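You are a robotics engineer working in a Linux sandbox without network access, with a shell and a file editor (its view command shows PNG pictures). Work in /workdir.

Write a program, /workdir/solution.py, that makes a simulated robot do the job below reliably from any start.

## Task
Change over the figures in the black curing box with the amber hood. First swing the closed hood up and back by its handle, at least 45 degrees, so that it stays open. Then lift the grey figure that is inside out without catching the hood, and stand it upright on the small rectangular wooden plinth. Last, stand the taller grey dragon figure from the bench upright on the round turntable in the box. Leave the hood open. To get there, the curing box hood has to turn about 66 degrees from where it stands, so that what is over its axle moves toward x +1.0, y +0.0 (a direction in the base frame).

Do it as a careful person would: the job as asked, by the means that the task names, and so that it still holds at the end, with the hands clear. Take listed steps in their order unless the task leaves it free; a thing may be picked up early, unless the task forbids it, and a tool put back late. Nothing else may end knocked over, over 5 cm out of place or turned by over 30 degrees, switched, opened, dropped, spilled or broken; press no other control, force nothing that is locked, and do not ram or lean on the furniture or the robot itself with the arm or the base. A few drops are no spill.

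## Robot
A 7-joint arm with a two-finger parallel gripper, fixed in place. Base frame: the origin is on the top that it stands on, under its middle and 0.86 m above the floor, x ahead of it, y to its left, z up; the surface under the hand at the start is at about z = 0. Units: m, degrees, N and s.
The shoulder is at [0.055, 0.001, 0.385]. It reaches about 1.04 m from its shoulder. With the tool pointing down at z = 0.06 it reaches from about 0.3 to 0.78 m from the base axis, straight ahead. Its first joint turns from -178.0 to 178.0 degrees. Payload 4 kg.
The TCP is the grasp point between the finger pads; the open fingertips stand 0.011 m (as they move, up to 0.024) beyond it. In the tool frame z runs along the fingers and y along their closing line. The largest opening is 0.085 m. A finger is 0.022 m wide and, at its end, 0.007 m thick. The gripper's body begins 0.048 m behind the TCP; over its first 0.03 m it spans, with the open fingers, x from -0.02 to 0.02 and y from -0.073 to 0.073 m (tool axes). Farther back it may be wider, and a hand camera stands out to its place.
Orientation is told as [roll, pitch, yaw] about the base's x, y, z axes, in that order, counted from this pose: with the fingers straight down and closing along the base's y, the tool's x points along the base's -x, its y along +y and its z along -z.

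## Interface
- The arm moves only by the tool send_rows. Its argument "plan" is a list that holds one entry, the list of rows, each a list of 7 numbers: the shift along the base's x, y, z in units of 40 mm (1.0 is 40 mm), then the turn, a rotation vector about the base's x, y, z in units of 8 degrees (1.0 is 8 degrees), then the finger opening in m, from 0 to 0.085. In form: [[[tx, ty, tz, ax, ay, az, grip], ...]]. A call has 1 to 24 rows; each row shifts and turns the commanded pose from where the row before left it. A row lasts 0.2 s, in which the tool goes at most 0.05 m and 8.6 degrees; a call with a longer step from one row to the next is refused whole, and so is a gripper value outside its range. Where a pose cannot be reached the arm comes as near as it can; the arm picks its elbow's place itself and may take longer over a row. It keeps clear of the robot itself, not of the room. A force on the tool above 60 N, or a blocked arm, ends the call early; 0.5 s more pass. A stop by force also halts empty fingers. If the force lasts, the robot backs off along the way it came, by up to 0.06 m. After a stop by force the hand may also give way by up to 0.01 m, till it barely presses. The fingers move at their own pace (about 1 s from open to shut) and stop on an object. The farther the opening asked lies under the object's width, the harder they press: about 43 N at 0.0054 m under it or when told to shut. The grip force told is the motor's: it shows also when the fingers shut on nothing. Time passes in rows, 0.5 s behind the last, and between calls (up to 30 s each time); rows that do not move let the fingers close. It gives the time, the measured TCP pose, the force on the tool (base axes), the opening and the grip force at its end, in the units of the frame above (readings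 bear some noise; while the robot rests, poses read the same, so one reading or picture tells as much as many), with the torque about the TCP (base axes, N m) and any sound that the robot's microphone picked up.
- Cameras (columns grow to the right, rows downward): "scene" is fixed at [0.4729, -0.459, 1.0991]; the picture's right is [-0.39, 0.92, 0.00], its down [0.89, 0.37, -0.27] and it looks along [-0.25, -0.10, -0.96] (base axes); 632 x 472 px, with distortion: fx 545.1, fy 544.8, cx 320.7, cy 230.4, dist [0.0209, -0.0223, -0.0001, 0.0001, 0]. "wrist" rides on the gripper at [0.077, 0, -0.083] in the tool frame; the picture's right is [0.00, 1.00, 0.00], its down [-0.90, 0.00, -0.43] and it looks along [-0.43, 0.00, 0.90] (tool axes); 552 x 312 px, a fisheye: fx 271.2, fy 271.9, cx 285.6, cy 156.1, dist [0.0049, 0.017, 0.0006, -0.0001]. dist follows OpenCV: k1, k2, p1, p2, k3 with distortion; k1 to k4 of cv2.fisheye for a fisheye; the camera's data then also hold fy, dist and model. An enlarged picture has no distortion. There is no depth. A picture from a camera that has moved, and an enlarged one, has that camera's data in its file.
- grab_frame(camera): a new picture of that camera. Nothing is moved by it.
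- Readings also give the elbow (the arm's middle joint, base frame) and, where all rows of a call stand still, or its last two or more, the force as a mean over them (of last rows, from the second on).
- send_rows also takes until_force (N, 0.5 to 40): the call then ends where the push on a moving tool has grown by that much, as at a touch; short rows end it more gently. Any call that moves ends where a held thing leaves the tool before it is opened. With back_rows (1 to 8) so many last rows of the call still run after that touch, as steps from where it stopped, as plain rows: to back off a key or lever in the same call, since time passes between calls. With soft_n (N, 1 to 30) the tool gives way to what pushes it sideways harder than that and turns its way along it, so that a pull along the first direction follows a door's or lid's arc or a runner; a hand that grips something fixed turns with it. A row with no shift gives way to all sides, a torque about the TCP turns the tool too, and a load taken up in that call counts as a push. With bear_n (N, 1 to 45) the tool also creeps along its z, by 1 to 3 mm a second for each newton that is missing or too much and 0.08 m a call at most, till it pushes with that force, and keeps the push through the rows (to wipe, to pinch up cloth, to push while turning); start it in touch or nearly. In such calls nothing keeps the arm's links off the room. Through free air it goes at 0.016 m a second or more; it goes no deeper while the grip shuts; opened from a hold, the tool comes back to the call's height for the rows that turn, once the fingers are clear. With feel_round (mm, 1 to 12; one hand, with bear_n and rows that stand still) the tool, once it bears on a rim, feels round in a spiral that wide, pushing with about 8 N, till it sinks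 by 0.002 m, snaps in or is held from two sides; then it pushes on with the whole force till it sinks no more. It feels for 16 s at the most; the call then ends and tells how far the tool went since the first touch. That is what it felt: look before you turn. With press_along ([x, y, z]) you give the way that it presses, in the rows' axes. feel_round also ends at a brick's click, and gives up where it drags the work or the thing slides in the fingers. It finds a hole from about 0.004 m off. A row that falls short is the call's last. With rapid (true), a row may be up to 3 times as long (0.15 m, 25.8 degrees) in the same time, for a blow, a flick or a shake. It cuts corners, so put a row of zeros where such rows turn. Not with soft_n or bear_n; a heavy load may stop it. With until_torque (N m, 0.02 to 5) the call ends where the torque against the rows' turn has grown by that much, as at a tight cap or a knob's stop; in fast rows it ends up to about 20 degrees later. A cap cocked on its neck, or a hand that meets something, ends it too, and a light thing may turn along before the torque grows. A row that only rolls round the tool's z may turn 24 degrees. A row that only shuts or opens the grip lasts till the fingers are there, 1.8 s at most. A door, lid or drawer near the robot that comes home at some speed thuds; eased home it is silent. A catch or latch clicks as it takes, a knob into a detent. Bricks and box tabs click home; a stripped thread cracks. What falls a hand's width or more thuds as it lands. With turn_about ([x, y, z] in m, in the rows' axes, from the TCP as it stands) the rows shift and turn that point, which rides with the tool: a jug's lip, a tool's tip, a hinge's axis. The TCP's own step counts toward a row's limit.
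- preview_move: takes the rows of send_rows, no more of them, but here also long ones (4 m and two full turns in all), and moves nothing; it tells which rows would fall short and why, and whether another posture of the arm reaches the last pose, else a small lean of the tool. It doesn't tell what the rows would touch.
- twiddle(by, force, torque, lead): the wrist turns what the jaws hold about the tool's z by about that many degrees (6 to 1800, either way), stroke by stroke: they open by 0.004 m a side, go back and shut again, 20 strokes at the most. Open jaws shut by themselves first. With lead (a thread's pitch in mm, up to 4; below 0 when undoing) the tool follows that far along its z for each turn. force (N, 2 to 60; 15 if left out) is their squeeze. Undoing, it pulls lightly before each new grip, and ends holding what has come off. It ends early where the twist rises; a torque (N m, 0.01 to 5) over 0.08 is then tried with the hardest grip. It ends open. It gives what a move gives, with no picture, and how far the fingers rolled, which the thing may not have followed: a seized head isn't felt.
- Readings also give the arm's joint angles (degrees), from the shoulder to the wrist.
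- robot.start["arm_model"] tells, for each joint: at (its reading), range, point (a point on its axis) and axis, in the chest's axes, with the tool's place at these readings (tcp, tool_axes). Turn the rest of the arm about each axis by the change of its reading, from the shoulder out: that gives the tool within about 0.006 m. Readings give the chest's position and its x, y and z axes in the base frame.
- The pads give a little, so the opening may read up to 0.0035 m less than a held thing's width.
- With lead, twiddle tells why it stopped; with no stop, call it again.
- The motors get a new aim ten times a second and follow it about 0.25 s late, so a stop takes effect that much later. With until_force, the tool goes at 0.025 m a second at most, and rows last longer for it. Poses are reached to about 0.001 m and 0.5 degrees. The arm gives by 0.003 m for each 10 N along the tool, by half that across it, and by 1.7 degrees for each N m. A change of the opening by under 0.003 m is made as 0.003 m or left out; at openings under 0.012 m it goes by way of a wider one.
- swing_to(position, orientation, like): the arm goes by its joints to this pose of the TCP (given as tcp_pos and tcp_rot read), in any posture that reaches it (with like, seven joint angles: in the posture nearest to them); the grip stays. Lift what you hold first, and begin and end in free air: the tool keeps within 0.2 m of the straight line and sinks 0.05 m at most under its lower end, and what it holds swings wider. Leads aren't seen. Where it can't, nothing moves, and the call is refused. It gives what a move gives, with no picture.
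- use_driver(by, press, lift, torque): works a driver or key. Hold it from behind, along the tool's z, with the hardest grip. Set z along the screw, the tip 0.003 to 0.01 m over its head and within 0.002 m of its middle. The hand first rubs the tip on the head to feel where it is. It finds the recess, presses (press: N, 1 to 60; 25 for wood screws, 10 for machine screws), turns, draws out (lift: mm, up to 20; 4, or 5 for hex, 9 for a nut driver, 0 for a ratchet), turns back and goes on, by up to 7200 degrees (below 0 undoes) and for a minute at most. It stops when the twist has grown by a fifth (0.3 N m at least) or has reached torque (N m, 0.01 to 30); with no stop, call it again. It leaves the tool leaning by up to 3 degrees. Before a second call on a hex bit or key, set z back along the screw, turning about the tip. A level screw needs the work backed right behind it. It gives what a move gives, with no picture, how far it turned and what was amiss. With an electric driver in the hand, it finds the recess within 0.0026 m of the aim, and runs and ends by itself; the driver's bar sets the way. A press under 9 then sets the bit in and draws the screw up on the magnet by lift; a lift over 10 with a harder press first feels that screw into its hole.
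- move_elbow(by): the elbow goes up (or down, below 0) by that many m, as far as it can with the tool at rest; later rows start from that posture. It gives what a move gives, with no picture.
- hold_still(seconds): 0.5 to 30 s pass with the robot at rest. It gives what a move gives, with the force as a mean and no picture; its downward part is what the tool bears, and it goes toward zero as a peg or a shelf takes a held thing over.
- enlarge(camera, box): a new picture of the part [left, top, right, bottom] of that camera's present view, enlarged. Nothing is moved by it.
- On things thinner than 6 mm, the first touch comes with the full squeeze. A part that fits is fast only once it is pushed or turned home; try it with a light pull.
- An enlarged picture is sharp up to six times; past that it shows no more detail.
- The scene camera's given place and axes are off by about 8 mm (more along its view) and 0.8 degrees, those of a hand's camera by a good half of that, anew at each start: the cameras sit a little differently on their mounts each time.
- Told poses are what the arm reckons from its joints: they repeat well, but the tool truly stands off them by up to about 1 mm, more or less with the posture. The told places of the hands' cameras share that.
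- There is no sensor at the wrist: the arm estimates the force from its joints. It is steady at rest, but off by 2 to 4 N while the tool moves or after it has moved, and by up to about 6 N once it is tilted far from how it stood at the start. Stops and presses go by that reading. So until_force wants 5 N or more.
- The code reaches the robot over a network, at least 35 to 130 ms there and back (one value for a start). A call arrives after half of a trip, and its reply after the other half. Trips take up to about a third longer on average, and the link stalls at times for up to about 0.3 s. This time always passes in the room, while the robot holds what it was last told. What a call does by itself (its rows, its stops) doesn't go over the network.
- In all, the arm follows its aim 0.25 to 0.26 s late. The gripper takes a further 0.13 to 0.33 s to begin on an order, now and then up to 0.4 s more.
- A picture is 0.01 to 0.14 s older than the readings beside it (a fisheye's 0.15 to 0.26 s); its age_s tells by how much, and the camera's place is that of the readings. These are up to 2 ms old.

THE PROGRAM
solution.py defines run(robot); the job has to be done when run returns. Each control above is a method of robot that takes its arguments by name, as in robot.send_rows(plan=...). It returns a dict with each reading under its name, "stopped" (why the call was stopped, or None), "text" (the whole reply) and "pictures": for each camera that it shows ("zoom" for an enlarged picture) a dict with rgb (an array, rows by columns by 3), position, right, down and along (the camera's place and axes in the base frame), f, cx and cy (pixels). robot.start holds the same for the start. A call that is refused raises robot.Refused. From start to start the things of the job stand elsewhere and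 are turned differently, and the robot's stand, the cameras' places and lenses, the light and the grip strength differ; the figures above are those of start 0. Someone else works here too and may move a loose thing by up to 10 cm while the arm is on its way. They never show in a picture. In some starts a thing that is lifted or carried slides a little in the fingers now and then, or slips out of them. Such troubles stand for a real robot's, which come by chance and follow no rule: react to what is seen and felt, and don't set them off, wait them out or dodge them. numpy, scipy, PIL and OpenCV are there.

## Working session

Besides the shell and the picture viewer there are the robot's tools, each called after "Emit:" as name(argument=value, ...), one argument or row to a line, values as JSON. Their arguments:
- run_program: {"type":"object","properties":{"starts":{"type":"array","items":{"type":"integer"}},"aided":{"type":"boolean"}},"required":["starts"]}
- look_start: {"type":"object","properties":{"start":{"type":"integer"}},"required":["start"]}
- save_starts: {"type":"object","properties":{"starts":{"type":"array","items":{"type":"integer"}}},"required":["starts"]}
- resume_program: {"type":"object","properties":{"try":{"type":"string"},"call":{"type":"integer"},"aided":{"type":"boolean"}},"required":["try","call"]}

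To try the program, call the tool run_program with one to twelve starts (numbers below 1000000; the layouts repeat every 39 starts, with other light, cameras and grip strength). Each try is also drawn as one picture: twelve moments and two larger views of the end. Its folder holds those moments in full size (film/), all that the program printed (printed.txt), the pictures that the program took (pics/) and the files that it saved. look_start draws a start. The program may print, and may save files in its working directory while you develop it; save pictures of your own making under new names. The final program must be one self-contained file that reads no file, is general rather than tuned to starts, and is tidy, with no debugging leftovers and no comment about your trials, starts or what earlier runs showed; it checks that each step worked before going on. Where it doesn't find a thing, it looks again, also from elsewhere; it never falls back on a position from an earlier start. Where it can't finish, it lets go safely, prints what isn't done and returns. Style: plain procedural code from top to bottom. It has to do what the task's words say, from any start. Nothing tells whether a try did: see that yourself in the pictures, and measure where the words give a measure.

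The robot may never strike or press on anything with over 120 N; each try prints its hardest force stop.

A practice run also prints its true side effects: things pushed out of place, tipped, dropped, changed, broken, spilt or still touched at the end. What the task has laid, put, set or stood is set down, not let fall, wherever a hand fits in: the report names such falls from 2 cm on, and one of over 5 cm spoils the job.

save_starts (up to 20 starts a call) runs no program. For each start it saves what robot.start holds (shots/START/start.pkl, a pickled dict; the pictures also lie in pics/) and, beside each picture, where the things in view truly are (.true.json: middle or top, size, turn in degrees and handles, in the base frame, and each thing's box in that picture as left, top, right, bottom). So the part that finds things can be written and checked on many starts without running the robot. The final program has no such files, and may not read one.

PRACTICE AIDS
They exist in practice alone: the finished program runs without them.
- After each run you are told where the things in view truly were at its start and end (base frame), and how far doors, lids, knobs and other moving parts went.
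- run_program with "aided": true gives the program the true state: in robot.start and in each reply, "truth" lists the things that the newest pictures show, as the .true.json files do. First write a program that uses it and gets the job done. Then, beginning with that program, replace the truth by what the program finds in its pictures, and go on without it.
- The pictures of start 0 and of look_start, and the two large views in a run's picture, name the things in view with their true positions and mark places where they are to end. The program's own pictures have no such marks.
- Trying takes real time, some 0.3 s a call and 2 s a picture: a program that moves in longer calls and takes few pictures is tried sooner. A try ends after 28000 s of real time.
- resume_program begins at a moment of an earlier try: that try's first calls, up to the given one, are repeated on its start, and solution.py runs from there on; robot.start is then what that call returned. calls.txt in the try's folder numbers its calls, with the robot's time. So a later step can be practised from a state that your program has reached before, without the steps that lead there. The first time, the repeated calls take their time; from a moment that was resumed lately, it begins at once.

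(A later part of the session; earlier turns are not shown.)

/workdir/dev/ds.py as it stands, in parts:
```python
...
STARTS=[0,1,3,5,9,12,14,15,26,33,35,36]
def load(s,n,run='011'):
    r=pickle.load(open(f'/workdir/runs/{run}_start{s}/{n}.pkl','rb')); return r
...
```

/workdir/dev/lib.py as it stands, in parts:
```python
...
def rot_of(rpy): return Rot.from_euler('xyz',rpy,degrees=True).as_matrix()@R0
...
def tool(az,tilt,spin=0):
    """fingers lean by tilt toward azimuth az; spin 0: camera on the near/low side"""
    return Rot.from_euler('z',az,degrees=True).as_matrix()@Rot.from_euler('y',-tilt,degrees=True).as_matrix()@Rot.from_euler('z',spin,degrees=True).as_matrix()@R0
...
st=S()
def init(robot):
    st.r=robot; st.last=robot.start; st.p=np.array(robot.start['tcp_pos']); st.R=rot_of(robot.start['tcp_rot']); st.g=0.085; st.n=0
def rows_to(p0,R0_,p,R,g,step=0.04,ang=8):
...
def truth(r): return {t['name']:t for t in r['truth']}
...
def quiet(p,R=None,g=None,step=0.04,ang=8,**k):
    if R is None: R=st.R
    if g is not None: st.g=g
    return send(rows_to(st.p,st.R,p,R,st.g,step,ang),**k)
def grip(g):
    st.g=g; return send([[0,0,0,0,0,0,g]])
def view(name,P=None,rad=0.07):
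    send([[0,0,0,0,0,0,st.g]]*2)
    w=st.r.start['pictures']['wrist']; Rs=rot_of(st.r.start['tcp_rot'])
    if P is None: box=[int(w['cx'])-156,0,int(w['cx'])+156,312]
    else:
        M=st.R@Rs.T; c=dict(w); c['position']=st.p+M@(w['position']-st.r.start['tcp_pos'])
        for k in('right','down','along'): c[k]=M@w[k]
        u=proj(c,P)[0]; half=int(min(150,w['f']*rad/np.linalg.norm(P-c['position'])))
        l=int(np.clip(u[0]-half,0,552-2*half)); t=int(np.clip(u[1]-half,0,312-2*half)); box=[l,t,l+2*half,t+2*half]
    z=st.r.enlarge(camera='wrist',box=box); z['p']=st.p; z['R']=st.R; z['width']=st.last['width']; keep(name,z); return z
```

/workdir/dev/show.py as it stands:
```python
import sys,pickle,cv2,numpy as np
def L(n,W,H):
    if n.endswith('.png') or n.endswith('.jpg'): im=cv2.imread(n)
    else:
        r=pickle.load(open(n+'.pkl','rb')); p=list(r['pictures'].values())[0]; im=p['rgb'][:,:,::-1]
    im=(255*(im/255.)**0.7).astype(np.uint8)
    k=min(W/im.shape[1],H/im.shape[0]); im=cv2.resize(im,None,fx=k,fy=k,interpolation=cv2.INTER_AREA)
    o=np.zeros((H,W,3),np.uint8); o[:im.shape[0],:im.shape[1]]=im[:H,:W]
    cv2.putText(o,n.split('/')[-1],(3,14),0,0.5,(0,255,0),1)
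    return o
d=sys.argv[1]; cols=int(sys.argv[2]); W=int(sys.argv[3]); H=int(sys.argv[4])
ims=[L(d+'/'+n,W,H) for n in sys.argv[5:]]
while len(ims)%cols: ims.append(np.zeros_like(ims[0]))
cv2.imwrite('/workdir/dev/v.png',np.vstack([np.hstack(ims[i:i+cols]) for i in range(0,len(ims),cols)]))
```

View /workdir/dev/v.png

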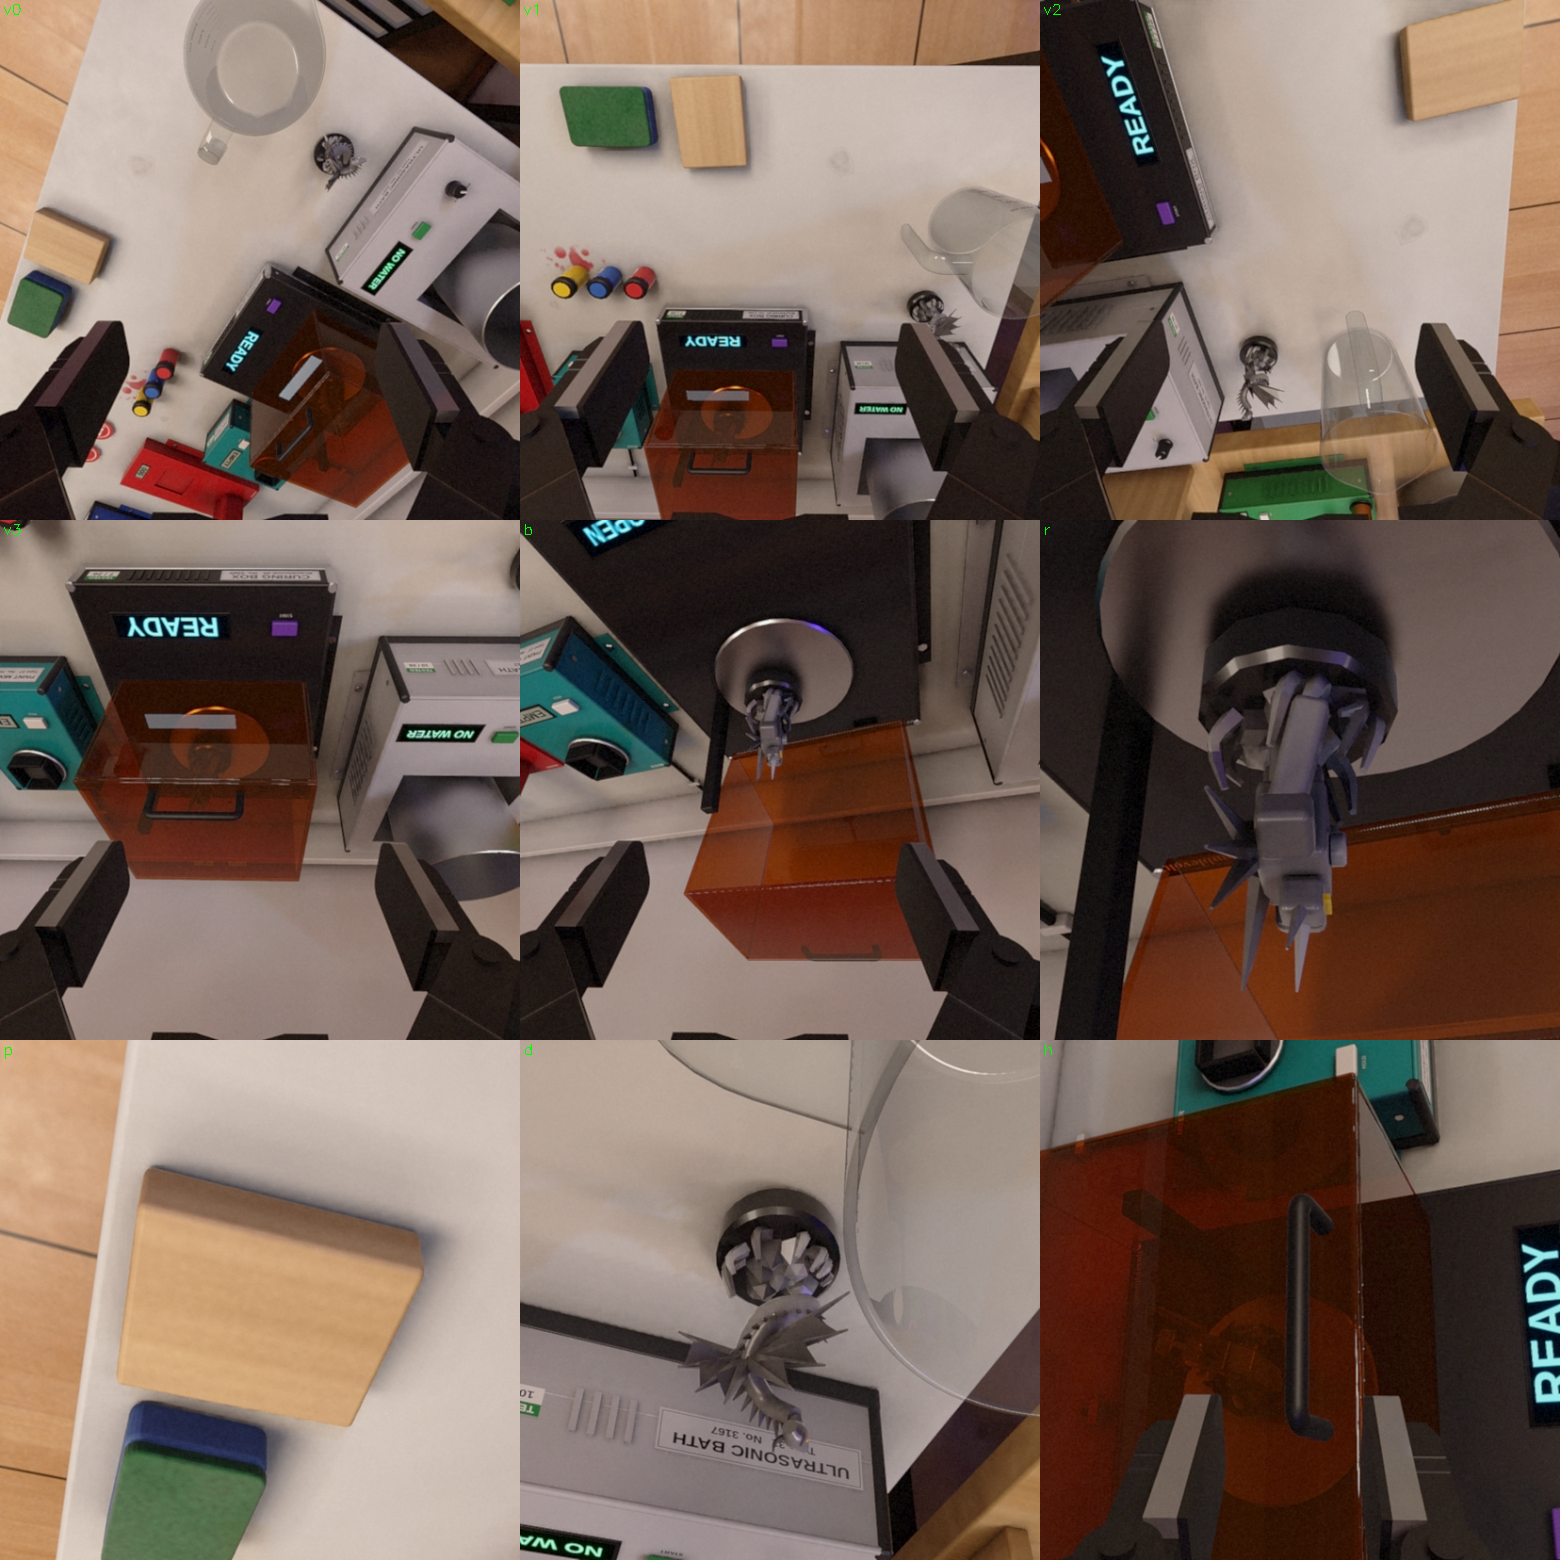

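View /workdir/start0/pics/000_scene.png

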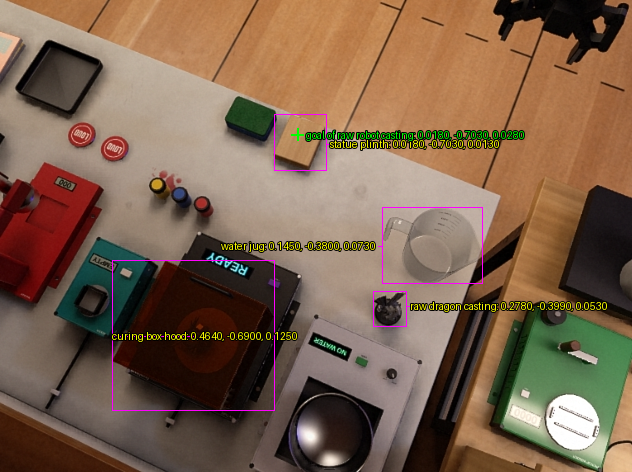

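```bash
cd /workdir; cat dev/e6.py; python3 - <<'E'
import sys; sys.path.insert(0,'dev')
from ds import *
r=load(3,'d'); 
for t in r['truth']: print(t)
for s in STARTS:
    T0={t['name']:t for t in load(s,'start')['truth']}
    o=[]
    for n in ['v0','v1','v2','v3','h','b','r','p','d']:
        for t in load(s,n)['truth']:
            if t['name'] in T0 and 'hood' not in t['name'] and np.linalg.norm(np.array(t['centre'])-T0[t['name']]['centre'])>0.004: o.append((n,t['name'],t['centre'],T0[t['name']]['centre']))
    print(s,T0['raw dragon casting']['centre'],T0['statue plinth']['centre'],o)
E
tail -5 runs/011_start3/calls.txt
```

```text
def tr(name):
    r=st.r.grab_frame(camera='wrist'); t=truth(r).get(name); return t
def wrap(a): return (a+180)%360-180
def sweep(name,zg,tilt,spot,rels,tag):
    k=0
    for rel in rels:
      for attempt in range(4):
        t=tr(name); d=np.array(t['centre'])
        if t['tilt']>20: print('fell'); return
        want=-15+wrap(t['yaw']-rel+15); az=np.clip(want,-62,35)
        R=tool(az,tilt); P=np.array([d[0],d[1],zg+t['foot_top_z'][0]])-0.005*R[:,2]
        quiet(P-0.07*R[:,2],R)
        if az==want: keep(f't{tag}{rel}',truth(shot(f'{tag}{rel}',d,70)))
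        r=quiet(P,R,step=0.015); t0=tr(name)
        r=grip(0.0); w0=r['width']
        r=quiet(st.p+[0,0,0.04],R,step=0.015); r1=shot(f'h{tag}{rel}',st.p-[0,0,zg/2],110); t1=truth(r1).get(name); keep(f'th{tag}{rel}',(t1,r))
        print('rel',round(wrap(t['yaw']-az)),'touched' if t0['centre']!=t['centre'] else '','w',w0,r['width'],'-> rel',round(wrap(t1['yaw']-az)),'tilt',t1['tilt'],'shift(mm, along/across)',np.round(1000*Rot.from_euler('z',-az,degrees=True).apply(np.array(t1['centre'])-d-[0,0,0.04])))
        nxt=rel+(rels[1]-rels[0] if az==want else 0)
        az2=np.clip(az+wrap(nxt-15-t1['yaw']),-62,35); R=tool(az2,tilt)
        quiet([spot[0],spot[1],zg+0.03],R); quiet([spot[0],spot[1],zg-0.01],R,step=0.005,until_force=6)
        grip(0.085); quiet(st.p-0.07*R[:,2],R,step=0.02)
        if az==want: break
def run(robot):
    init(robot)
    name='raw robot casting'
    d=np.array([0.464,-0.715,0.085]); R=tool(-15,35); P=np.array([d[0],d[1],0.048+0.045])-0.005*R[:,2]
    go(P-0.12*R[:,2],R); go(P,R,step=0.015); r=grip(0); print(r['width'],tr(name)); quiet(P+[0,0,0.03],R)
    quiet([0.2,-0.57,0.123],R); quiet([0.2,-0.57,0.035],R,step=0.005,until_force=6); grip(0.085); quiet(st.p-0.07*R[:,2],R,step=0.02)
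    sweep(name,0.045,35,(0.2,-0.57),list(range(0,360,20)),'r')
{'name': 'curing box hood', 'centre': [0.604, -0.64, 0.158], 'handles': [[0.648, -0.64, 0.254]], 'moves': 'turns', 'axis': [0.0, 1.0, 0.0], 'pivot': [0.557, -0.64, 0.044], 'now': 71.5, 'shut_open': [0.0, 85.0]}
{'name': 'statue plinth', 'centre': [0.182, -0.767, 0.013], 'size': [0.1, 0.08, 0.025], 'yaw': -56.0, 'tilt': 0, 'foot_top_z': [0.0, 0.025]}
{'name': 'raw dragon casting', 'centre': [0.135, -0.591, 0.053], 'size': [0.059, 0.052, 0.106], 'yaw': 70.0, 'tilt': 0, 'foot_top_z': [0.0, 0.106]}
{'name': 'water jug', 'centre': [0.145, -0.33, 0.073], 'size': [0.173, 0.12, 0.145], 'yaw': -90.0, 'tilt': 0, 'foot_top_z': [0.0, 0.145], 'handles': [[0.145, -0.41, 0.08]]}
{'name': 'curing box start button', 'centre': [0.32, -0.57, 0.043], 'handles': [[0.32, -0.57, 0.046]], 'moves': 'slides', 'axis': [0.0, 0.0, -1.0], 'now': -0.0, 'shut_open': [0.0, 0.002]}
{'name': 'sponge', 'centre': [0.065, -0.807, 0.016], 'corners': [[0.095, -0.762, 0.003], [0.035, -0.762, 0.003], [0.035, -0.852, 0.029], [0.095, -0.852, 0.003]], 'top_z': 0.032}
{'name': 'ultrasonic bath start button', 'centre': [0.392, -0.365, 0.103], 'handles': [[0.392, -0.365, 0.106]], 'moves': 'slides', 'axis': [0.0, 0.0, -1.0], 'now': -0.0, 'shut_open': [0.0, 0.002]}
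{'name': 'bright paint pot', 'centre': [0.285, -0.807, 0.023], 'size': [0.033, 0.033, 0.046], 'yaw': 0.0, 'tilt': 0, 'foot_top_z': [0.0, 0.046]}
{'name': 'ultrasonic bath time knob', 'centre': [0.39, -0.31, 0.109], 'handles': [[0.39, -0.31, 0.111]], 'moves': 'turns', 'axis': [0.0, 0.0, -1.0], 'pivot': [0.39, -0.31, 0.1], 'now': 0.0, 'shut_open': [0.0, 60.0]}
{'name': 'bright paint pot', 'centre': [0.285, -0.857, 0.023], 'size': [0.033, 0.033, 0.046], 'yaw': 0.0, 'tilt': 0, 'foot_top_z': [0.0, 0.046]}
0 [0.278, -0.399, 0.053] [0.018, -0.703, 0.013] []
1 [0.185, -0.478, 0.053] [0.061, -0.551, 0.013] [('v1', 'bright paint pot', [0.245, -0.77, 0.023], [0.652, -0.492, 0.583]), ('v2', 'bright paint pot', [0.245, -0.77, 0.023], [0.652, -0.492, 0.583]), ('v2', 'bright paint pot', [0.245, -0.82, 0.023], [0.652, -0.492, 0.583]), ('v2', 'bright paint pot', [0.245, -0.87, 0.023], [0.652, -0.492, 0.583]), ('v3', 'bright paint pot', [0.245, -0.77, 0.023], [0.652, -0.492, 0.583]), ('v3', 'bright paint pot', [0.245, -0.82, 0.023], [0.652, -0.492, 0.583]), ('v3', 'bright paint pot', [0.245, -0.87, 0.023], [0.652, -0.492, 0.583]), ('h', 'bright paint pot', [0.245, -0.77, 0.023], [0.652, -0.492, 0.583]), ('h', 'bright paint pot', [0.245, -0.82, 0.023], [0.652, -0.492, 0.583]), ('h', 'bright paint pot', [0.245, -0.87, 0.023], [0.652, -0.492, 0.583]), ('b', 'bright paint pot', [0.245, -0.77, 0.023], [0.652, -0.492, 0.583]), ('b', 'bright paint pot', [0.245, -0.82, 0.023], [0.652, -0.492, 0.583]), ('b', 'bright paint pot', [0.245, -0.87, 0.023], [0.652, -0.492, 0.583]), ('r', 'bright paint pot', [0.245, -0.77, 0.023], [0.652, -0.492, 0.583]), ('r', 'bright paint pot', [0.245, -0.82, 0.023], [0.652, -0.492, 0.583]), ('r', 'bright paint pot', [0.245, -0.87, 0.023], [0.652, -0.492, 0.583]), ('p',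 'bright paint pot', [0.245, -0.77, 0.023], [0.652, -0.492, 0.583]), ('d', 'bright paint pot', [0.245, -0.77, 0.023], [0.652, -0.492, 0.583]), ('d', 'bright paint pot', [0.245, -0.82, 0.023], [0.652, -0.492, 0.583])]
3 [0.135, -0.591, 0.053] [0.182, -0.767, 0.013] []
5 [0.153, -0.822, 0.053] [0.11, -0.724, 0.013] []
9 [0.251, -0.591, 0.053] [-0.001, -0.521, 0.013] []
12 [0.278, -0.504, 0.053] [0.218, -0.672, 0.013] []
14 [0.024, -0.481, 0.053] [0.061, -0.654, 0.013] [('v2', 'bright paint pot', [0.253, -0.82, 0.023], [0.652, -0.413, 0.583]), ('v2', 'bright paint pot', [0.253, -0.87, 0.023], [0.652, -0.413, 0.583]), ('v2', 'bright paint pot', [0.253, -0.92, 0.023], [0.652, -0.413, 0.583]), ('v3', 'bright paint pot', [0.253, -0.82, 0.023], [0.652, -0.413, 0.583]), ('v3', 'bright paint pot', [0.253, -0.87, 0.023], [0.652, -0.413, 0.583]), ('v3', 'bright paint pot', [0.253, -0.92, 0.023], [0.652, -0.413, 0.583]), ('h', 'bright paint pot', [0.253, -0.82, 0.023], [0.652, -0.413, 0.583]), ('h', 'bright paint pot', [0.253, -0.87, 0.023], [0.652, -0.413, 0.583]), ('h', 'bright paint pot', [0.253, -0.92, 0.023], [0.652, -0.413, 0.583]), ('h', 'bright paint pot', [0.652, -0.585, 0.583], [0.652, -0.413, 0.583]), ('h', 'bright paint pot', [0.652, -0.542, 0.583], [0.652, -0.413, 0.583]), ('b', 'bright paint pot', [0.253, -0.82, 0.023], [0.652, -0.413, 0.583]), ('b', 'bright paint pot', [0.253, -0.87, 0.023], [0.652, -0.413, 0.583]), ('b', 'bright paint pot', [0.253, -0.92, 0.023], [0.652, -0.413, 0.583]), ('r', 'bright paint pot', [0.253, -0.82, 0.023], [0.652, -0.413, 0.583]), ('r', 'bright paint pot', [0.253, -0.87, 0.023], [0.652, -0.413, 0.583]), ('r', 'bright paint pot', [0.253, -0.92, 0.023], [0.652, -0.413, 0.583]), ('p', 'bright paint pot', [0.253, -0.82, 0.023], [0.652, -0.413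, 0.583]), ('p', 'bright paint pot', [0.253, -0.87, 0.023], [0.652, -0.413, 0.583])]
15 [0.292, -0.37, 0.053] [0.214, -0.689, 0.013] [('v1', 'bright paint pot', [0.247, -0.77, 0.023], [0.652, -0.449, 0.583]), ('v2', 'bright paint pot', [0.247, -0.77, 0.023], [0.652, -0.449, 0.583]), ('v2', 'bright paint pot', [0.247, -0.82, 0.023], [0.652, -0.449, 0.583]), ('v2', 'bright paint pot', [0.247, -0.87, 0.023], [0.652, -0.449, 0.583]), ('v3', 'bright paint pot', [0.247, -0.77, 0.023], [0.652, -0.449, 0.583]), ('v3', 'bright paint pot', [0.247, -0.82, 0.023], [0.652, -0.449, 0.583]), ('v3', 'bright paint pot', [0.247, -0.87, 0.023], [0.652, -0.449, 0.583]), ('h', 'bright paint pot', [0.247, -0.77, 0.023], [0.652, -0.449, 0.583]), ('h', 'bright paint pot', [0.247, -0.82, 0.023], [0.652, -0.449, 0.583]), ('h', 'bright paint pot', [0.247, -0.87, 0.023], [0.652, -0.449, 0.583]), ('h', 'bright paint pot', [0.652, -0.578, 0.583], [0.652, -0.449, 0.583]), ('h', 'bright paint pot', [0.652, -0.621, 0.583], [0.652, -0.449, 0.583]), ('h', 'bright paint pot', [0.652, -0.535, 0.583], [0.652, -0.449, 0.583]), ('b', 'bright paint pot', [0.247, -0.77, 0.023], [0.652, -0.449, 0.583]), ('b', 'bright paint pot', [0.247, -0.82, 0.023], [0.652, -0.449, 0.583]), ('b', 'bright paint pot', [0.247, -0.87, 0.023], [0.652, -0.449, 0.583]), ('r', 'bright paint pot', [0.247, -0.77, 0.023], [0.652, -0.449, 0.583]), ('r', 'bright paint pot', [0.247, -0.82, 0.023], [0.652, -0.449, 0.583]), ('r', 'bright paint pot', [0.247, -0.87, 0.023], [0.652, -0.449, 0.583]), ('p', 'bright paint pot', [0.247, -0.77, 0.023], [0.652, -0.449, 0.583]), ('p', 'bright paint pot', [0.247, -0.82, 0.023], [0.652, -0.449, 0.583]), ('p', 'bright paint pot', [0.247, -0.87, 0.023], [0.652, -0.449, 0.583]), ('d', 'bright paint pot', [0.247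, -0.77, 0.023], [0.652, -0.449, 0.583])]
26 [-0.006, -0.524, 0.053] [0.185, -0.64, 0.013] []
33 [0.192, -0.847, 0.053] [0.086, -0.567, 0.013] []
35 [-0.006, -0.351, 0.053] [0.107, -0.78, 0.013] [('v1', 'bright paint pot', [0.211, -0.77, 0.023], [0.652, -0.535, 0.583]), ('v2', 'bright paint pot', [0.211, -0.77, 0.023], [0.652, -0.535, 0.583]), ('v2', 'bright paint pot', [0.211, -0.82, 0.023], [0.652, -0.535, 0.583]), ('v2', 'bright paint pot', [0.211, -0.87, 0.023], [0.652, -0.535, 0.583]), ('v3', 'bright paint pot', [0.211, -0.77, 0.023], [0.652, -0.535, 0.583]), ('v3', 'bright paint pot', [0.211, -0.82, 0.023], [0.652, -0.535, 0.583]), ('v3', 'bright paint pot', [0.211, -0.87, 0.023], [0.652, -0.535, 0.583]), ('h', 'bright paint pot', [0.211, -0.77, 0.023], [0.652, -0.535, 0.583]), ('h', 'bright paint pot', [0.211, -0.82, 0.023], [0.652, -0.535, 0.583]), ('h', 'bright paint pot', [0.211, -0.87, 0.023], [0.652, -0.535, 0.583]), ('h', 'bright paint pot', [0.652, -0.492, 0.583], [0.652, -0.535, 0.583]), ('b', 'bright paint pot', [0.211, -0.77, 0.023], [0.652, -0.535, 0.583]), ('b', 'bright paint pot', [0.211, -0.82, 0.023], [0.652, -0.535, 0.583]), ('b', 'bright paint pot', [0.211, -0.87, 0.023], [0.652, -0.535, 0.583]), ('r', 'bright paint pot', [0.211, -0.77, 0.023], [0.652, -0.535, 0.583]), ('r', 'bright paint pot', [0.211, -0.82, 0.023], [0.652, -0.535, 0.583]), ('r', 'bright paint pot', [0.211, -0.87, 0.023], [0.652, -0.535, 0.583]), ('p', 'bright paint pot', [0.211, -0.77, 0.023], [0.652, -0.535, 0.583]), ('p', 'bright paint pot', [0.211, -0.82, 0.023], [0.652, -0.535, 0.583]), ('p', 'bright paint pot', [0.211, -0.87, 0.023], [0.652, -0.535, 0.583])]
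36 [0.044, -0.757, 0.053] [0.167, -0.864, 0.013] []
30 45.3 s send_rows
31 45.3 s enlarge
32 47.0 s send_rows
33 48.0 s send_rows
34 48.0 s enlarge
```

```bash
cd /workdir; cat > dev/e9.py <<'E'
def tr(name):
    r=st.r.grab_frame(camera='wrist'); return truth(r).get(name)
def drops(name,zg,tilt,spot,cases,tag):
    for k,(h,lean,side) in enumerate(cases):
        t=tr(name); d=np.array(t['centre'])
        if t['tilt']>20: print('fell'); return False
        R=tool(-30,tilt); P=np.array([d[0],d[1],zg+t['foot_top_z'][0]])-0.005*R[:,2]
        quiet(P-0.07*R[:,2],R,g=0.085); quiet(P,R,step=0.015); r=grip(0.0)
        quiet(st.p+[0,0,0.04],R,step=0.015)
        quiet([spot[0],spot[1],zg+0.07],R)
        R2=Rot.from_rotvec(R[:,1]*lean,degrees=True).as_matrix()@Rot.from_rotvec(np.cross(R[:,1],[0,0,1])*side,degrees=True).as_matrix()@R
        quiet(st.p,R2); t=tr(name); quiet(st.p+[0,0,h-t['foot_top_z'][0]],R2,step=0.01); t=tr(name)
        grip(0.085); st.r.hold_still(seconds=2); quiet(st.p-0.07*R2[:,2],R2,step=0.02); quiet(np.array([spot[0],spot[1],0.05])-0.15*R[:,2],R)
        t1=tr(name); print(tag,h,lean,side,'w',r['width'],'held tilt',t['tilt'],t['foot_top_z'][0],'->',t1['tilt'],np.round(np.array(t1['centre'])[:2]-spot,3),t1['foot_top_z'])
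        view(f'{tag}{k}')
    return True
def run(robot):
    init(robot)
    drops('raw dragon casting',0.078,30,(0.12,-0.58),[(0.065,0,0),(0.065,-15,0),(0.065,0,20),(0.065,-30,0),(0.003,-30,0),(0.003,-45,0),(0.065,-45,0),(0.003,-60,0),(0.003,-75,0)],'d')
E
cat dev/lib.py dev/e9.py > solution.py
```

```text
(no output)
```

Emit:
resume_program(
  try="runs/011_start3",
  call=34,
  aided=true,
)

```text
start 3: the program crashed; ended at 64 s after 16 calls; force stops 0; side effects: casting tipped; casting was dropped, not set down; picture: runs/012_start3/film.png
truly, at the start (base frame, m): curing box hood middle [0.464, -0.64, 0.125], turned to -0.0 degrees (shut 0.0, open 85.0); statue plinth middle [0.182, -0.767, 0.013], turned -56.0 degrees; raw dragon casting middle [0.135, -0.591, 0.053], turned 70.0 degrees; water jug middle [0.145, -0.33, 0.073], turned -90.0 degrees
truly, at the end (base frame, m): curing box hood middle [0.604, -0.64, 0.158], turned to 71.5 degrees (shut 0.0, open 85.0); raw robot casting middle [0.484, -0.627, 0.085], turned 179.0 degrees; statue plinth middle [0.182, -0.767, 0.013], turned -56.0 degrees; raw dragon casting middle [0.155, -0.463, 0.024], turned -59.0 degrees; curing box turntable top top [0.465, -0.64, 0.048], turned -90.0 degrees; water jug middle [0.145, -0.33, 0.073], turned -90.0 degrees; curing box start button middle [0.32, -0.57, 0.043], slid to -0.0 (shut 0.0, open 0.002); sponge middle [0.065, -0.807, 0.016]; bright paint pot middle [0.285, -0.807, 0.023], turned 0.0 degrees; ultrasonic bath start button middle [0.392, -0.365, 0.103], slid to -0.0 (shut 0.0, open 0.002); ultrasonic bath time knob middle [0.39, -0.31, 0.109], turned to 0.0 degrees (shut 0.0, open 60.0); bright paint pot middle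 [0.285, -0.857, 0.023], turned 0.0 degrees; curing box turntable middle [0.465, -0.64, 0.045], turned to -0.0 degrees (shut 0.0, open 360.0)
truly, parts that move: curing box hood turns from 0 (shut) to 85 (open) degrees: -0 at the start, -0 to 73.3 on the way, 71.5 at the end; ultrasonic bath start button slides from 0 (shut) to 2 (open) mm: -0 at the start, -0 to -0 on the way, -0 at the end; ultrasonic bath time knob turns from 0 (shut) to 60 (open) degrees: 0 at the start, 0 to 0 on the way, 0 at the end; curing box start button slides from 0 (shut) to 2 (open) mm: -0 at the start, -0 to -0 on the way, -0 at the end; paint mixer shake button slides from 0 (shut) to 2 (open) mm: -0 at the start, -0 to -0 on the way, -0 at the end; paint mixer spinning cup turns from 0 (shut) to 360 (open) degrees: 0 at the start, 0 to 0 on the way, 0 at the end; badge press ram slides from 0 (shut) to 87 (open) mm: -0 at the start, -0 to -0 on the way, -0 at the end; badge press lever turns from 0 (shut) to 35 (open) degrees: -0 at the start, -0 to -0 on the way, -0 at the end
d 0.065 0 0 w 0.046 held tilt 7 0.065 -> 93 [0.035 0.117] [-0.005, 0.053]
Traceback (most recent call last):
  File "solution.py", line 94, in run
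    drops('raw dragon casting',0.078,30,(0.12,-0.58),[(0.065,0,0),(0.065,-15,0),(0.065,0,20),(0.065,-30,0),(0.003,-30,0),(0.003,-45,0),(0.065,-45,0),(0.003,-60,0),(0.003,-75,0)],'d')
    ~~~~~^^^^^^^^^^^^^^^^^^^^^^^^^^^^^^^^^^^^^^^^^^^^^^^^^^^^^^^^^^^^^^^^^^^^^^^^^^^^^^^^^^^^^^^^^^^^^^^^^^^^^^^^^^^^^^^^^^^^^^^^^^^^^^^^^^^^^^^^^^^^^^^^^^^^^^^^^^^^^^^^^^^^^^^^^^^^^
  File "solution.py", line 90, in drops
    view(f'{tag}{k}')
    ~~~~^^^^^^^^^^^^^
  File "solution.py", line 68, in view
    w=st.r.start['pictures']['wrist']; Rs=rot_of(st.r.start['tcp_rot'])
      ~~~~~~~~~~~~~~~~~~~~~~^^^^^^^^^
KeyError: 'wrist'
```

```bash
cd /workdir; ls runs/012_start3 runs/012_start3/film runs/012_start3/pics; cat runs/012_start3/calls.txt | tail -20
```

```text
runs/012_start3:
calls.txt
film
film.png
pics
printed.txt
solution.py

runs/012_start3/film:
00_0s.png
01_5s.png
02_13s.png
03_18s.png
04_28s.png
05_37s.png
06_43s.png
07_48s.png
08_53s.png
09_58s.png
10_64s.png
11_64s.png

runs/012_start3/pics:
042_zoom.json
042_zoom.png
043_wrist.json
043_wrist.png
051_wrist.json
051_wrist.png
053_wrist.json
053_wrist.png
059_wrist.json
059_wrist.png
31 45.3 s enlarge
32 47.0 s send_rows
33 48.0 s send_rows
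34 48.0 s enlarge
35 48.1 s grab_frame
36 49.2 s send_rows
37 50.8 s send_rows
38 53.0 s send_rows
39 54.2 s send_rows
40 54.9 s send_rows
41 55.7 s send_rows
42 55.7 s grab_frame
43 56.5 s send_rows
44 56.5 s grab_frame
45 58.0 s send_rows
46 60.6 s hold_still
47 61.9 s send_rows
48 62.9 s send_rows
49 62.9 s grab_frame
50 63.9 s send_rows
```

View /workdir/runs/012_start3/film.png

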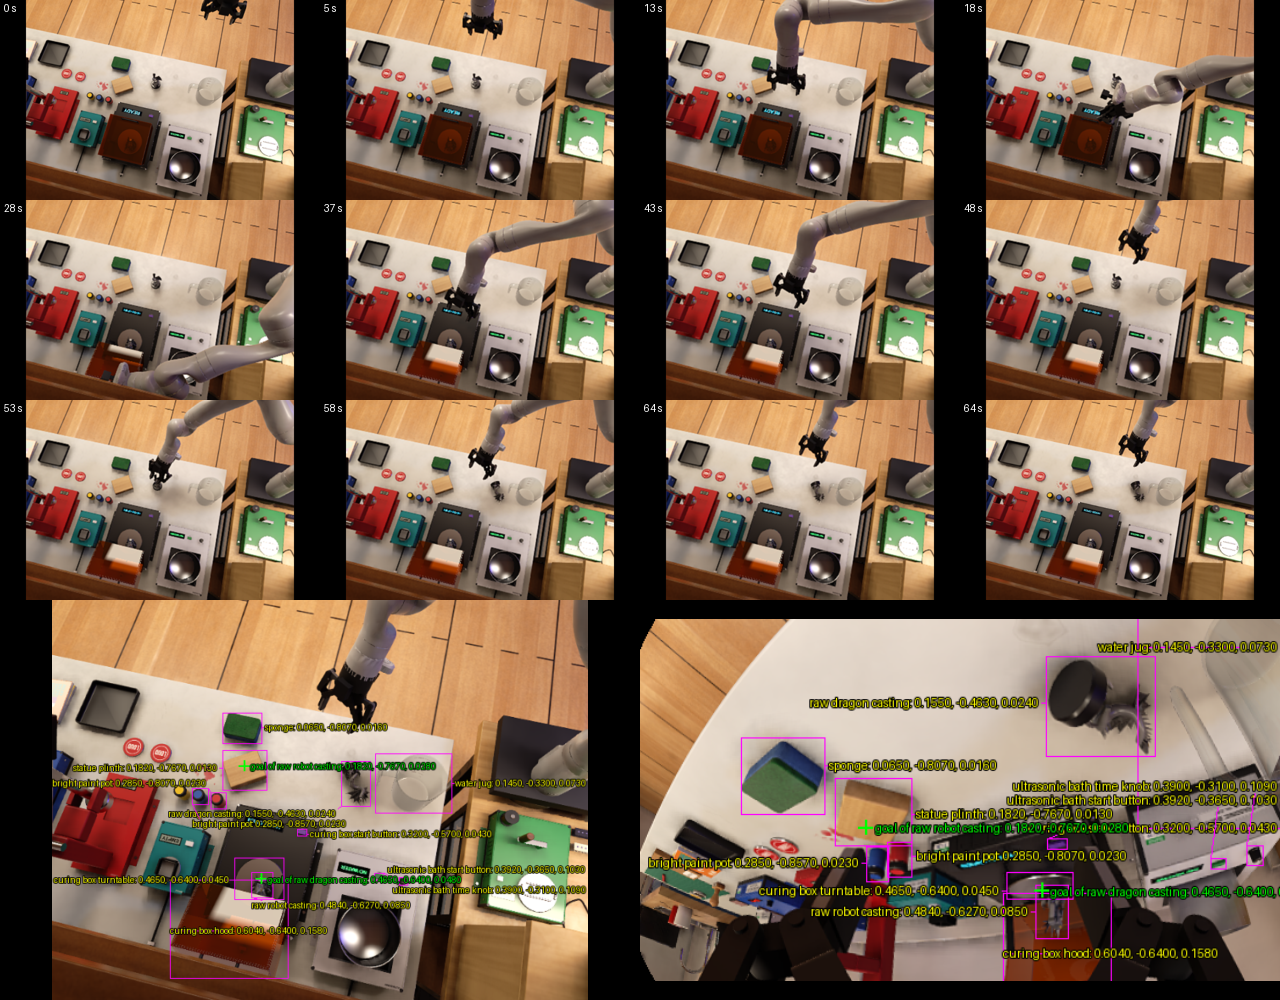

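```bash
cd /workdir
python3 - <<'E'
import sys; sys.path.insert(0,'dev')
from ds import *
print(load(3,'start')['arm_model']['range'])
E
python3 dev/show.py runs 4 390 390 011_start{0,1,3,5,9,12,14,15,26,33,35,36}/r
```

```text
[[-175.0, 175.0], [-126.0, 126.0], [-175.0, 175.0], [2.0, 145.0], [-175.0, 175.0], [-117.0, 117.0], [-175.0, 175.0]]
```

View /workdir/dev/v.png

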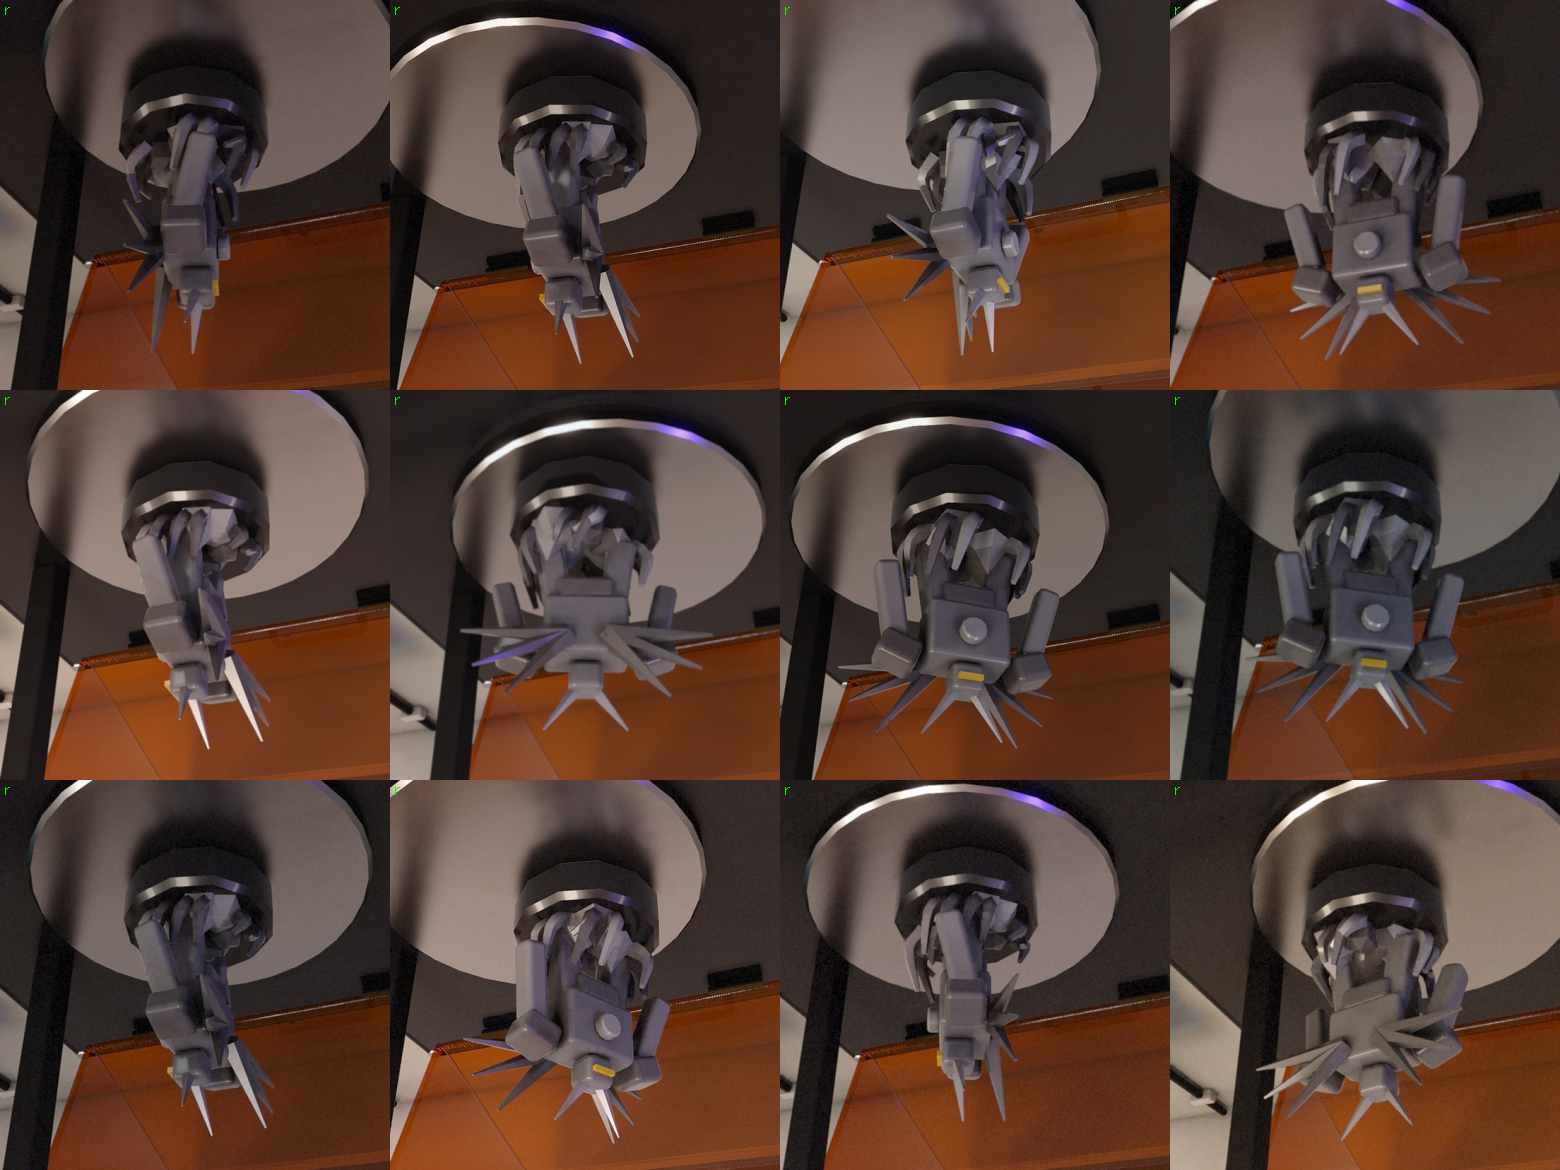

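```bash
cd /workdir; python3 - <<'E'
s=open('dev/lib.py').read()
s=s.replace("""    w=st.r.start['pictures']['wrist']; Rs=rot_of(st.r.start['tcp_rot'])
""","""    if not hasattr(st,'w'): st.w=(st.r.grab_frame(camera='wrist')['pictures']['wrist'],st.p,st.R)
    w,ps,Rs=st.w
""").replace("w['position']-st.r.start['tcp_pos']","w['position']-ps")
s=s.replace("st.r=robot; st.last=robot.start; st.p=np.array(robot.start['tcp_pos']); st.R=rot_of(robot.start['tcp_rot']); st.g=0.085; st.n=0","st.r=robot; r=robot.start if 'tcp_pos' in robot.start else robot.hold_still(seconds=0.5); st.last=r; st.p=np.array(r['tcp_pos']); st.R=rot_of(r['tcp_rot']); st.g=0.085; st.n=0")
open('dev/lib.py','w').write(s)
E
cat > dev/e9.py <<'E'
def tr(name):
    r=st.r.grab_frame(camera='wrist'); return truth(r).get(name)
def drops(name,zg,tilt,spot,cases,tag):
    for k,(h,lean,side) in enumerate(cases):
        t=tr(name); d=np.array(t['centre'])
        R=tool(-20,tilt); P=np.array([d[0],d[1],zg+t['foot_top_z'][0]])-0.005*R[:,2]
        quiet(P-0.07*R[:,2],R,g=0.085); quiet(P,R,step=0.015); r=grip(0.0)
        quiet(st.p+[0,0,0.03],R,step=0.015)
        quiet([spot[0],spot[1],st.p[2]],R); quiet([spot[0],spot[1],zg+0.07],R)
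        R2=Rot.from_rotvec(R[:,1]*lean,degrees=True).as_matrix()@Rot.from_rotvec(np.cross(R[:,1],[0,0,1])*side,degrees=True).as_matrix()@R
        quiet(st.p,R2); t=tr(name); quiet(st.p+[0,0,h-t['foot_top_z'][0]],R2,step=0.01); t=tr(name)
        grip(0.085); st.r.hold_still(seconds=2); quiet(st.p-0.07*R2[:,2],R2,step=0.02); quiet(np.array([spot[0],spot[1],0.05])-0.15*R[:,2],R)
        t1=tr(name); print(tag,h,lean,side,'w',r['width'],'held tilt',t['tilt'],t['foot_top_z'][0],'->',t1['tilt'],np.round(np.array(t1['centre'])[:2]-spot,3))
        if t1['tilt']>20:
            c=np.array(t1['centre'])
            for j,(az,ti,dist) in enumerate([(0,0,0.3),(0,0,0.15),(60,0,0.15),(0,30,0.15)]):
                R=tool(az,ti); quiet(c-dist*R[:,2],R); view(f'l{tag}{j}')
            return
def run(robot):
    init(robot)
    drops('raw dragon casting',0.078,30,(0.14,-0.60),[(0.015,0,0),(0.015,15,0),(0.015,0,15),(0.03,0,0),(0.03,15,0),(0.002,20,0),(0.002,0,20),(0.002,30,0),(0.002,40,0),(0.002,50,0),(0.002,60,0)],'d')
    R=tool(-15,35); quiet([0.3,-0.64,0.25],R); quiet(np.array([0.465,-0.64,0.085])-0.15*R[:,2],R)
    drops('raw robot casting',0.045,35,(0.05,-0.66),[(0.015,0,0),(0.015,15,0),(0.03,0,0),(0.03,15,0),(0.06,0,0),(0.06,15,0),(0.002,30,0),(0.002,40,0),(0.002,50,0),(0.002,60,0),(0.002,75,0)],'r')
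E
cat dev/lib.py dev/e9.py > solution.py
```

```text
(no output)
```

Emit:
resume_program(
  try="runs/011_start3",
  call=34,
  aided=true,
)

```text
start 3: the program ran to its end; ended at 340 s after 268 calls; force stops 0; side effects: casting tipped; casting tipped; casting on the floor; picture: runs/013_start3/film.png
truly, at the start (base frame, m): curing box hood middle [0.464, -0.64, 0.125], turned to -0.0 degrees (shut 0.0, open 85.0); statue plinth middle [0.182, -0.767, 0.013], turned -56.0 degrees; raw dragon casting middle [0.135, -0.591, 0.053], turned 70.0 degrees; water jug middle [0.145, -0.33, 0.073], turned -90.0 degrees
truly, at the end (base frame, m): curing box hood middle [0.604, -0.64, 0.158], turned to 71.5 degrees (shut 0.0, open 85.0); raw robot casting middle [-0.068, -1.313, -0.842], turned 130.0 degrees; statue plinth middle [0.182, -0.767, 0.013], turned -56.0 degrees; raw dragon casting middle [0.16, -0.623, 0.023], turned 64.0 degrees; curing box turntable top top [0.465, -0.64, 0.048], turned -100.0 degrees; sponge middle [0.065, -0.807, 0.016]; bright paint pot middle [0.285, -0.807, 0.023], turned 0.0 degrees; bright paint pot middle [0.285, -0.857, 0.023], turned 0.0 degrees; badge blank middle [0.185, -1.01, 0.003], turned -90.0 degrees; bright paint pot middle [0.285, -0.907, 0.023], turned 0.0 degrees; curing box start button middle [0.32, -0.57, 0.043], slid to -0.0 (shut 0.0, open 0.002); badge blank middle [0.185, -1.09, 0.003], turned -90.0 degrees
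truly, parts that move: curing box hood turns from 0 (shut) to 85 (open) degrees: -0 at the start, -0 to 71.5 on the way, 71.5 at the end; curing box start button slides from 0 (shut) to 2 (open) mm: -0 at the start, -0 to -0 on the way, -0 at the end; ultrasonic bath start button slides from 0 (shut) to 2 (open) mm: -0 at the start, -0 to -0 on the way, -0 at the end; ultrasonic bath time knob turns from 0 (shut) to 60 (open) degrees: 0 at the start, 0 to 0 on the way, 0 at the end; curing box turntable turns from 0 (shut) to 360 (open) degrees: -0 at the start, -0 to 11.6 on the way, 9.7 at the end; paint mixer shake button slides from 0 (shut) to 2 (open) mm: -0 at the start, -0 to -0 on the way, -0 at the end; paint mixer spinning cup turns from 0 (shut) to 360 (open) degrees: 0 at the start, 0 to 0 on the way, 0 at the end; badge press ram slides from 0 (shut) to 87 (open) mm: -0 at the start, -0 to -0 on the way, -0 at the end
STOP stopped in row 1: the held thing left the tool; the commanded pose is 
d 0.015 0 0 w 0.0112 held tilt 38 0.015 -> 0 [-0.019 -0.004]
d 0.015 15 0 w 0.0376 held tilt 21 0.015 -> 0 [0.015 0.018]
d 0.015 0 15 w 0.0464 held tilt 17 0.014 -> 0 [0.007 0.028]
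d 0.03 0 0 w 0.048 held tilt 4 0.03 -> 0 [-0.002 -0.013]
d 0.03 15 0 w 0.0312 held tilt 16 0.03 -> 0 [-0.008 -0.007]
d 0.002 20 0 w 0.0472 held tilt 20 0.001 -> 0 [-0.016 -0.006]
d 0.002 0 20 w 0.05 held tilt 20 0.002 -> 0 [ 0.002 -0.004]
d 0.002 30 0 w 0.05 held tilt 30 0.002 -> 0 [-0.018 -0.001]
d 0.002 40 0 w 0.0484 held tilt 40 0.001 -> 0 [-0.019 -0.001]
d 0.002 50 0 w 0.0484 held tilt 49 0.001 -> 0 [-0.062  0.024]
d 0.002 60 0 w 0.0464 held tilt 58 0.002 -> 94 [ 0.019 -0.023]
r 0.015 0 0 w 0.016 held tilt 2 0.014 -> 0 [ 0.006 -0.005]
r 0.015 15 0 w 0.016 held tilt 15 0.014 -> 0 [-0.026  0.012]
r 0.03 0 0 w 0.016 held tilt 0 0.029 -> 0 [ 0.042 -0.013]
r 0.03 15 0 w 0.016 held tilt 15 0.03 -> 107 [-0.118 -0.653]
```

```bash
cd /workdir
python3 dev/show.py runs/013_start3 4 390 390 ld0 ld1 ld2 ld3; ls runs/013_start3/film; grep -n "" runs/013_start3/calls.txt | sed -n '195,205p'; python3 - <<'E'
import pickle
print([t for t in pickle.load(open('/workdir/runs/013_start3/ld1.pkl','rb'))['truth'] if 'dragon' in t['name']])
E
```

```text
00_48s.png
01_65s.png
02_82s.png
03_95s.png
04_114s.png
05_135s.png
06_159s.png
07_188s.png
08_222s.png
09_247s.png
10_291s.png
11_340s.png
195:195 219.8 s grab_frame
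196:196 220.7 s send_rows
197:197 222.3 s send_rows
198:198 224.4 s send_rows
199:199 225.4 s send_rows
200:200 226.3 s send_rows
201:201 227.1 s send_rows
202:202 230.2 s send_rows
203:203 230.2 s grab_frame
204:204 232.4 s send_rows
205:205 232.4 s grab_frame
[{'name': 'raw dragon casting', 'centre': [0.159, -0.623, 0.023], 'size': [0.059, 0.052, 0.106], 'yaw': 64.0, 'tilt': 94, 'foot_top_z': [-0.01, 0.057]}]
```

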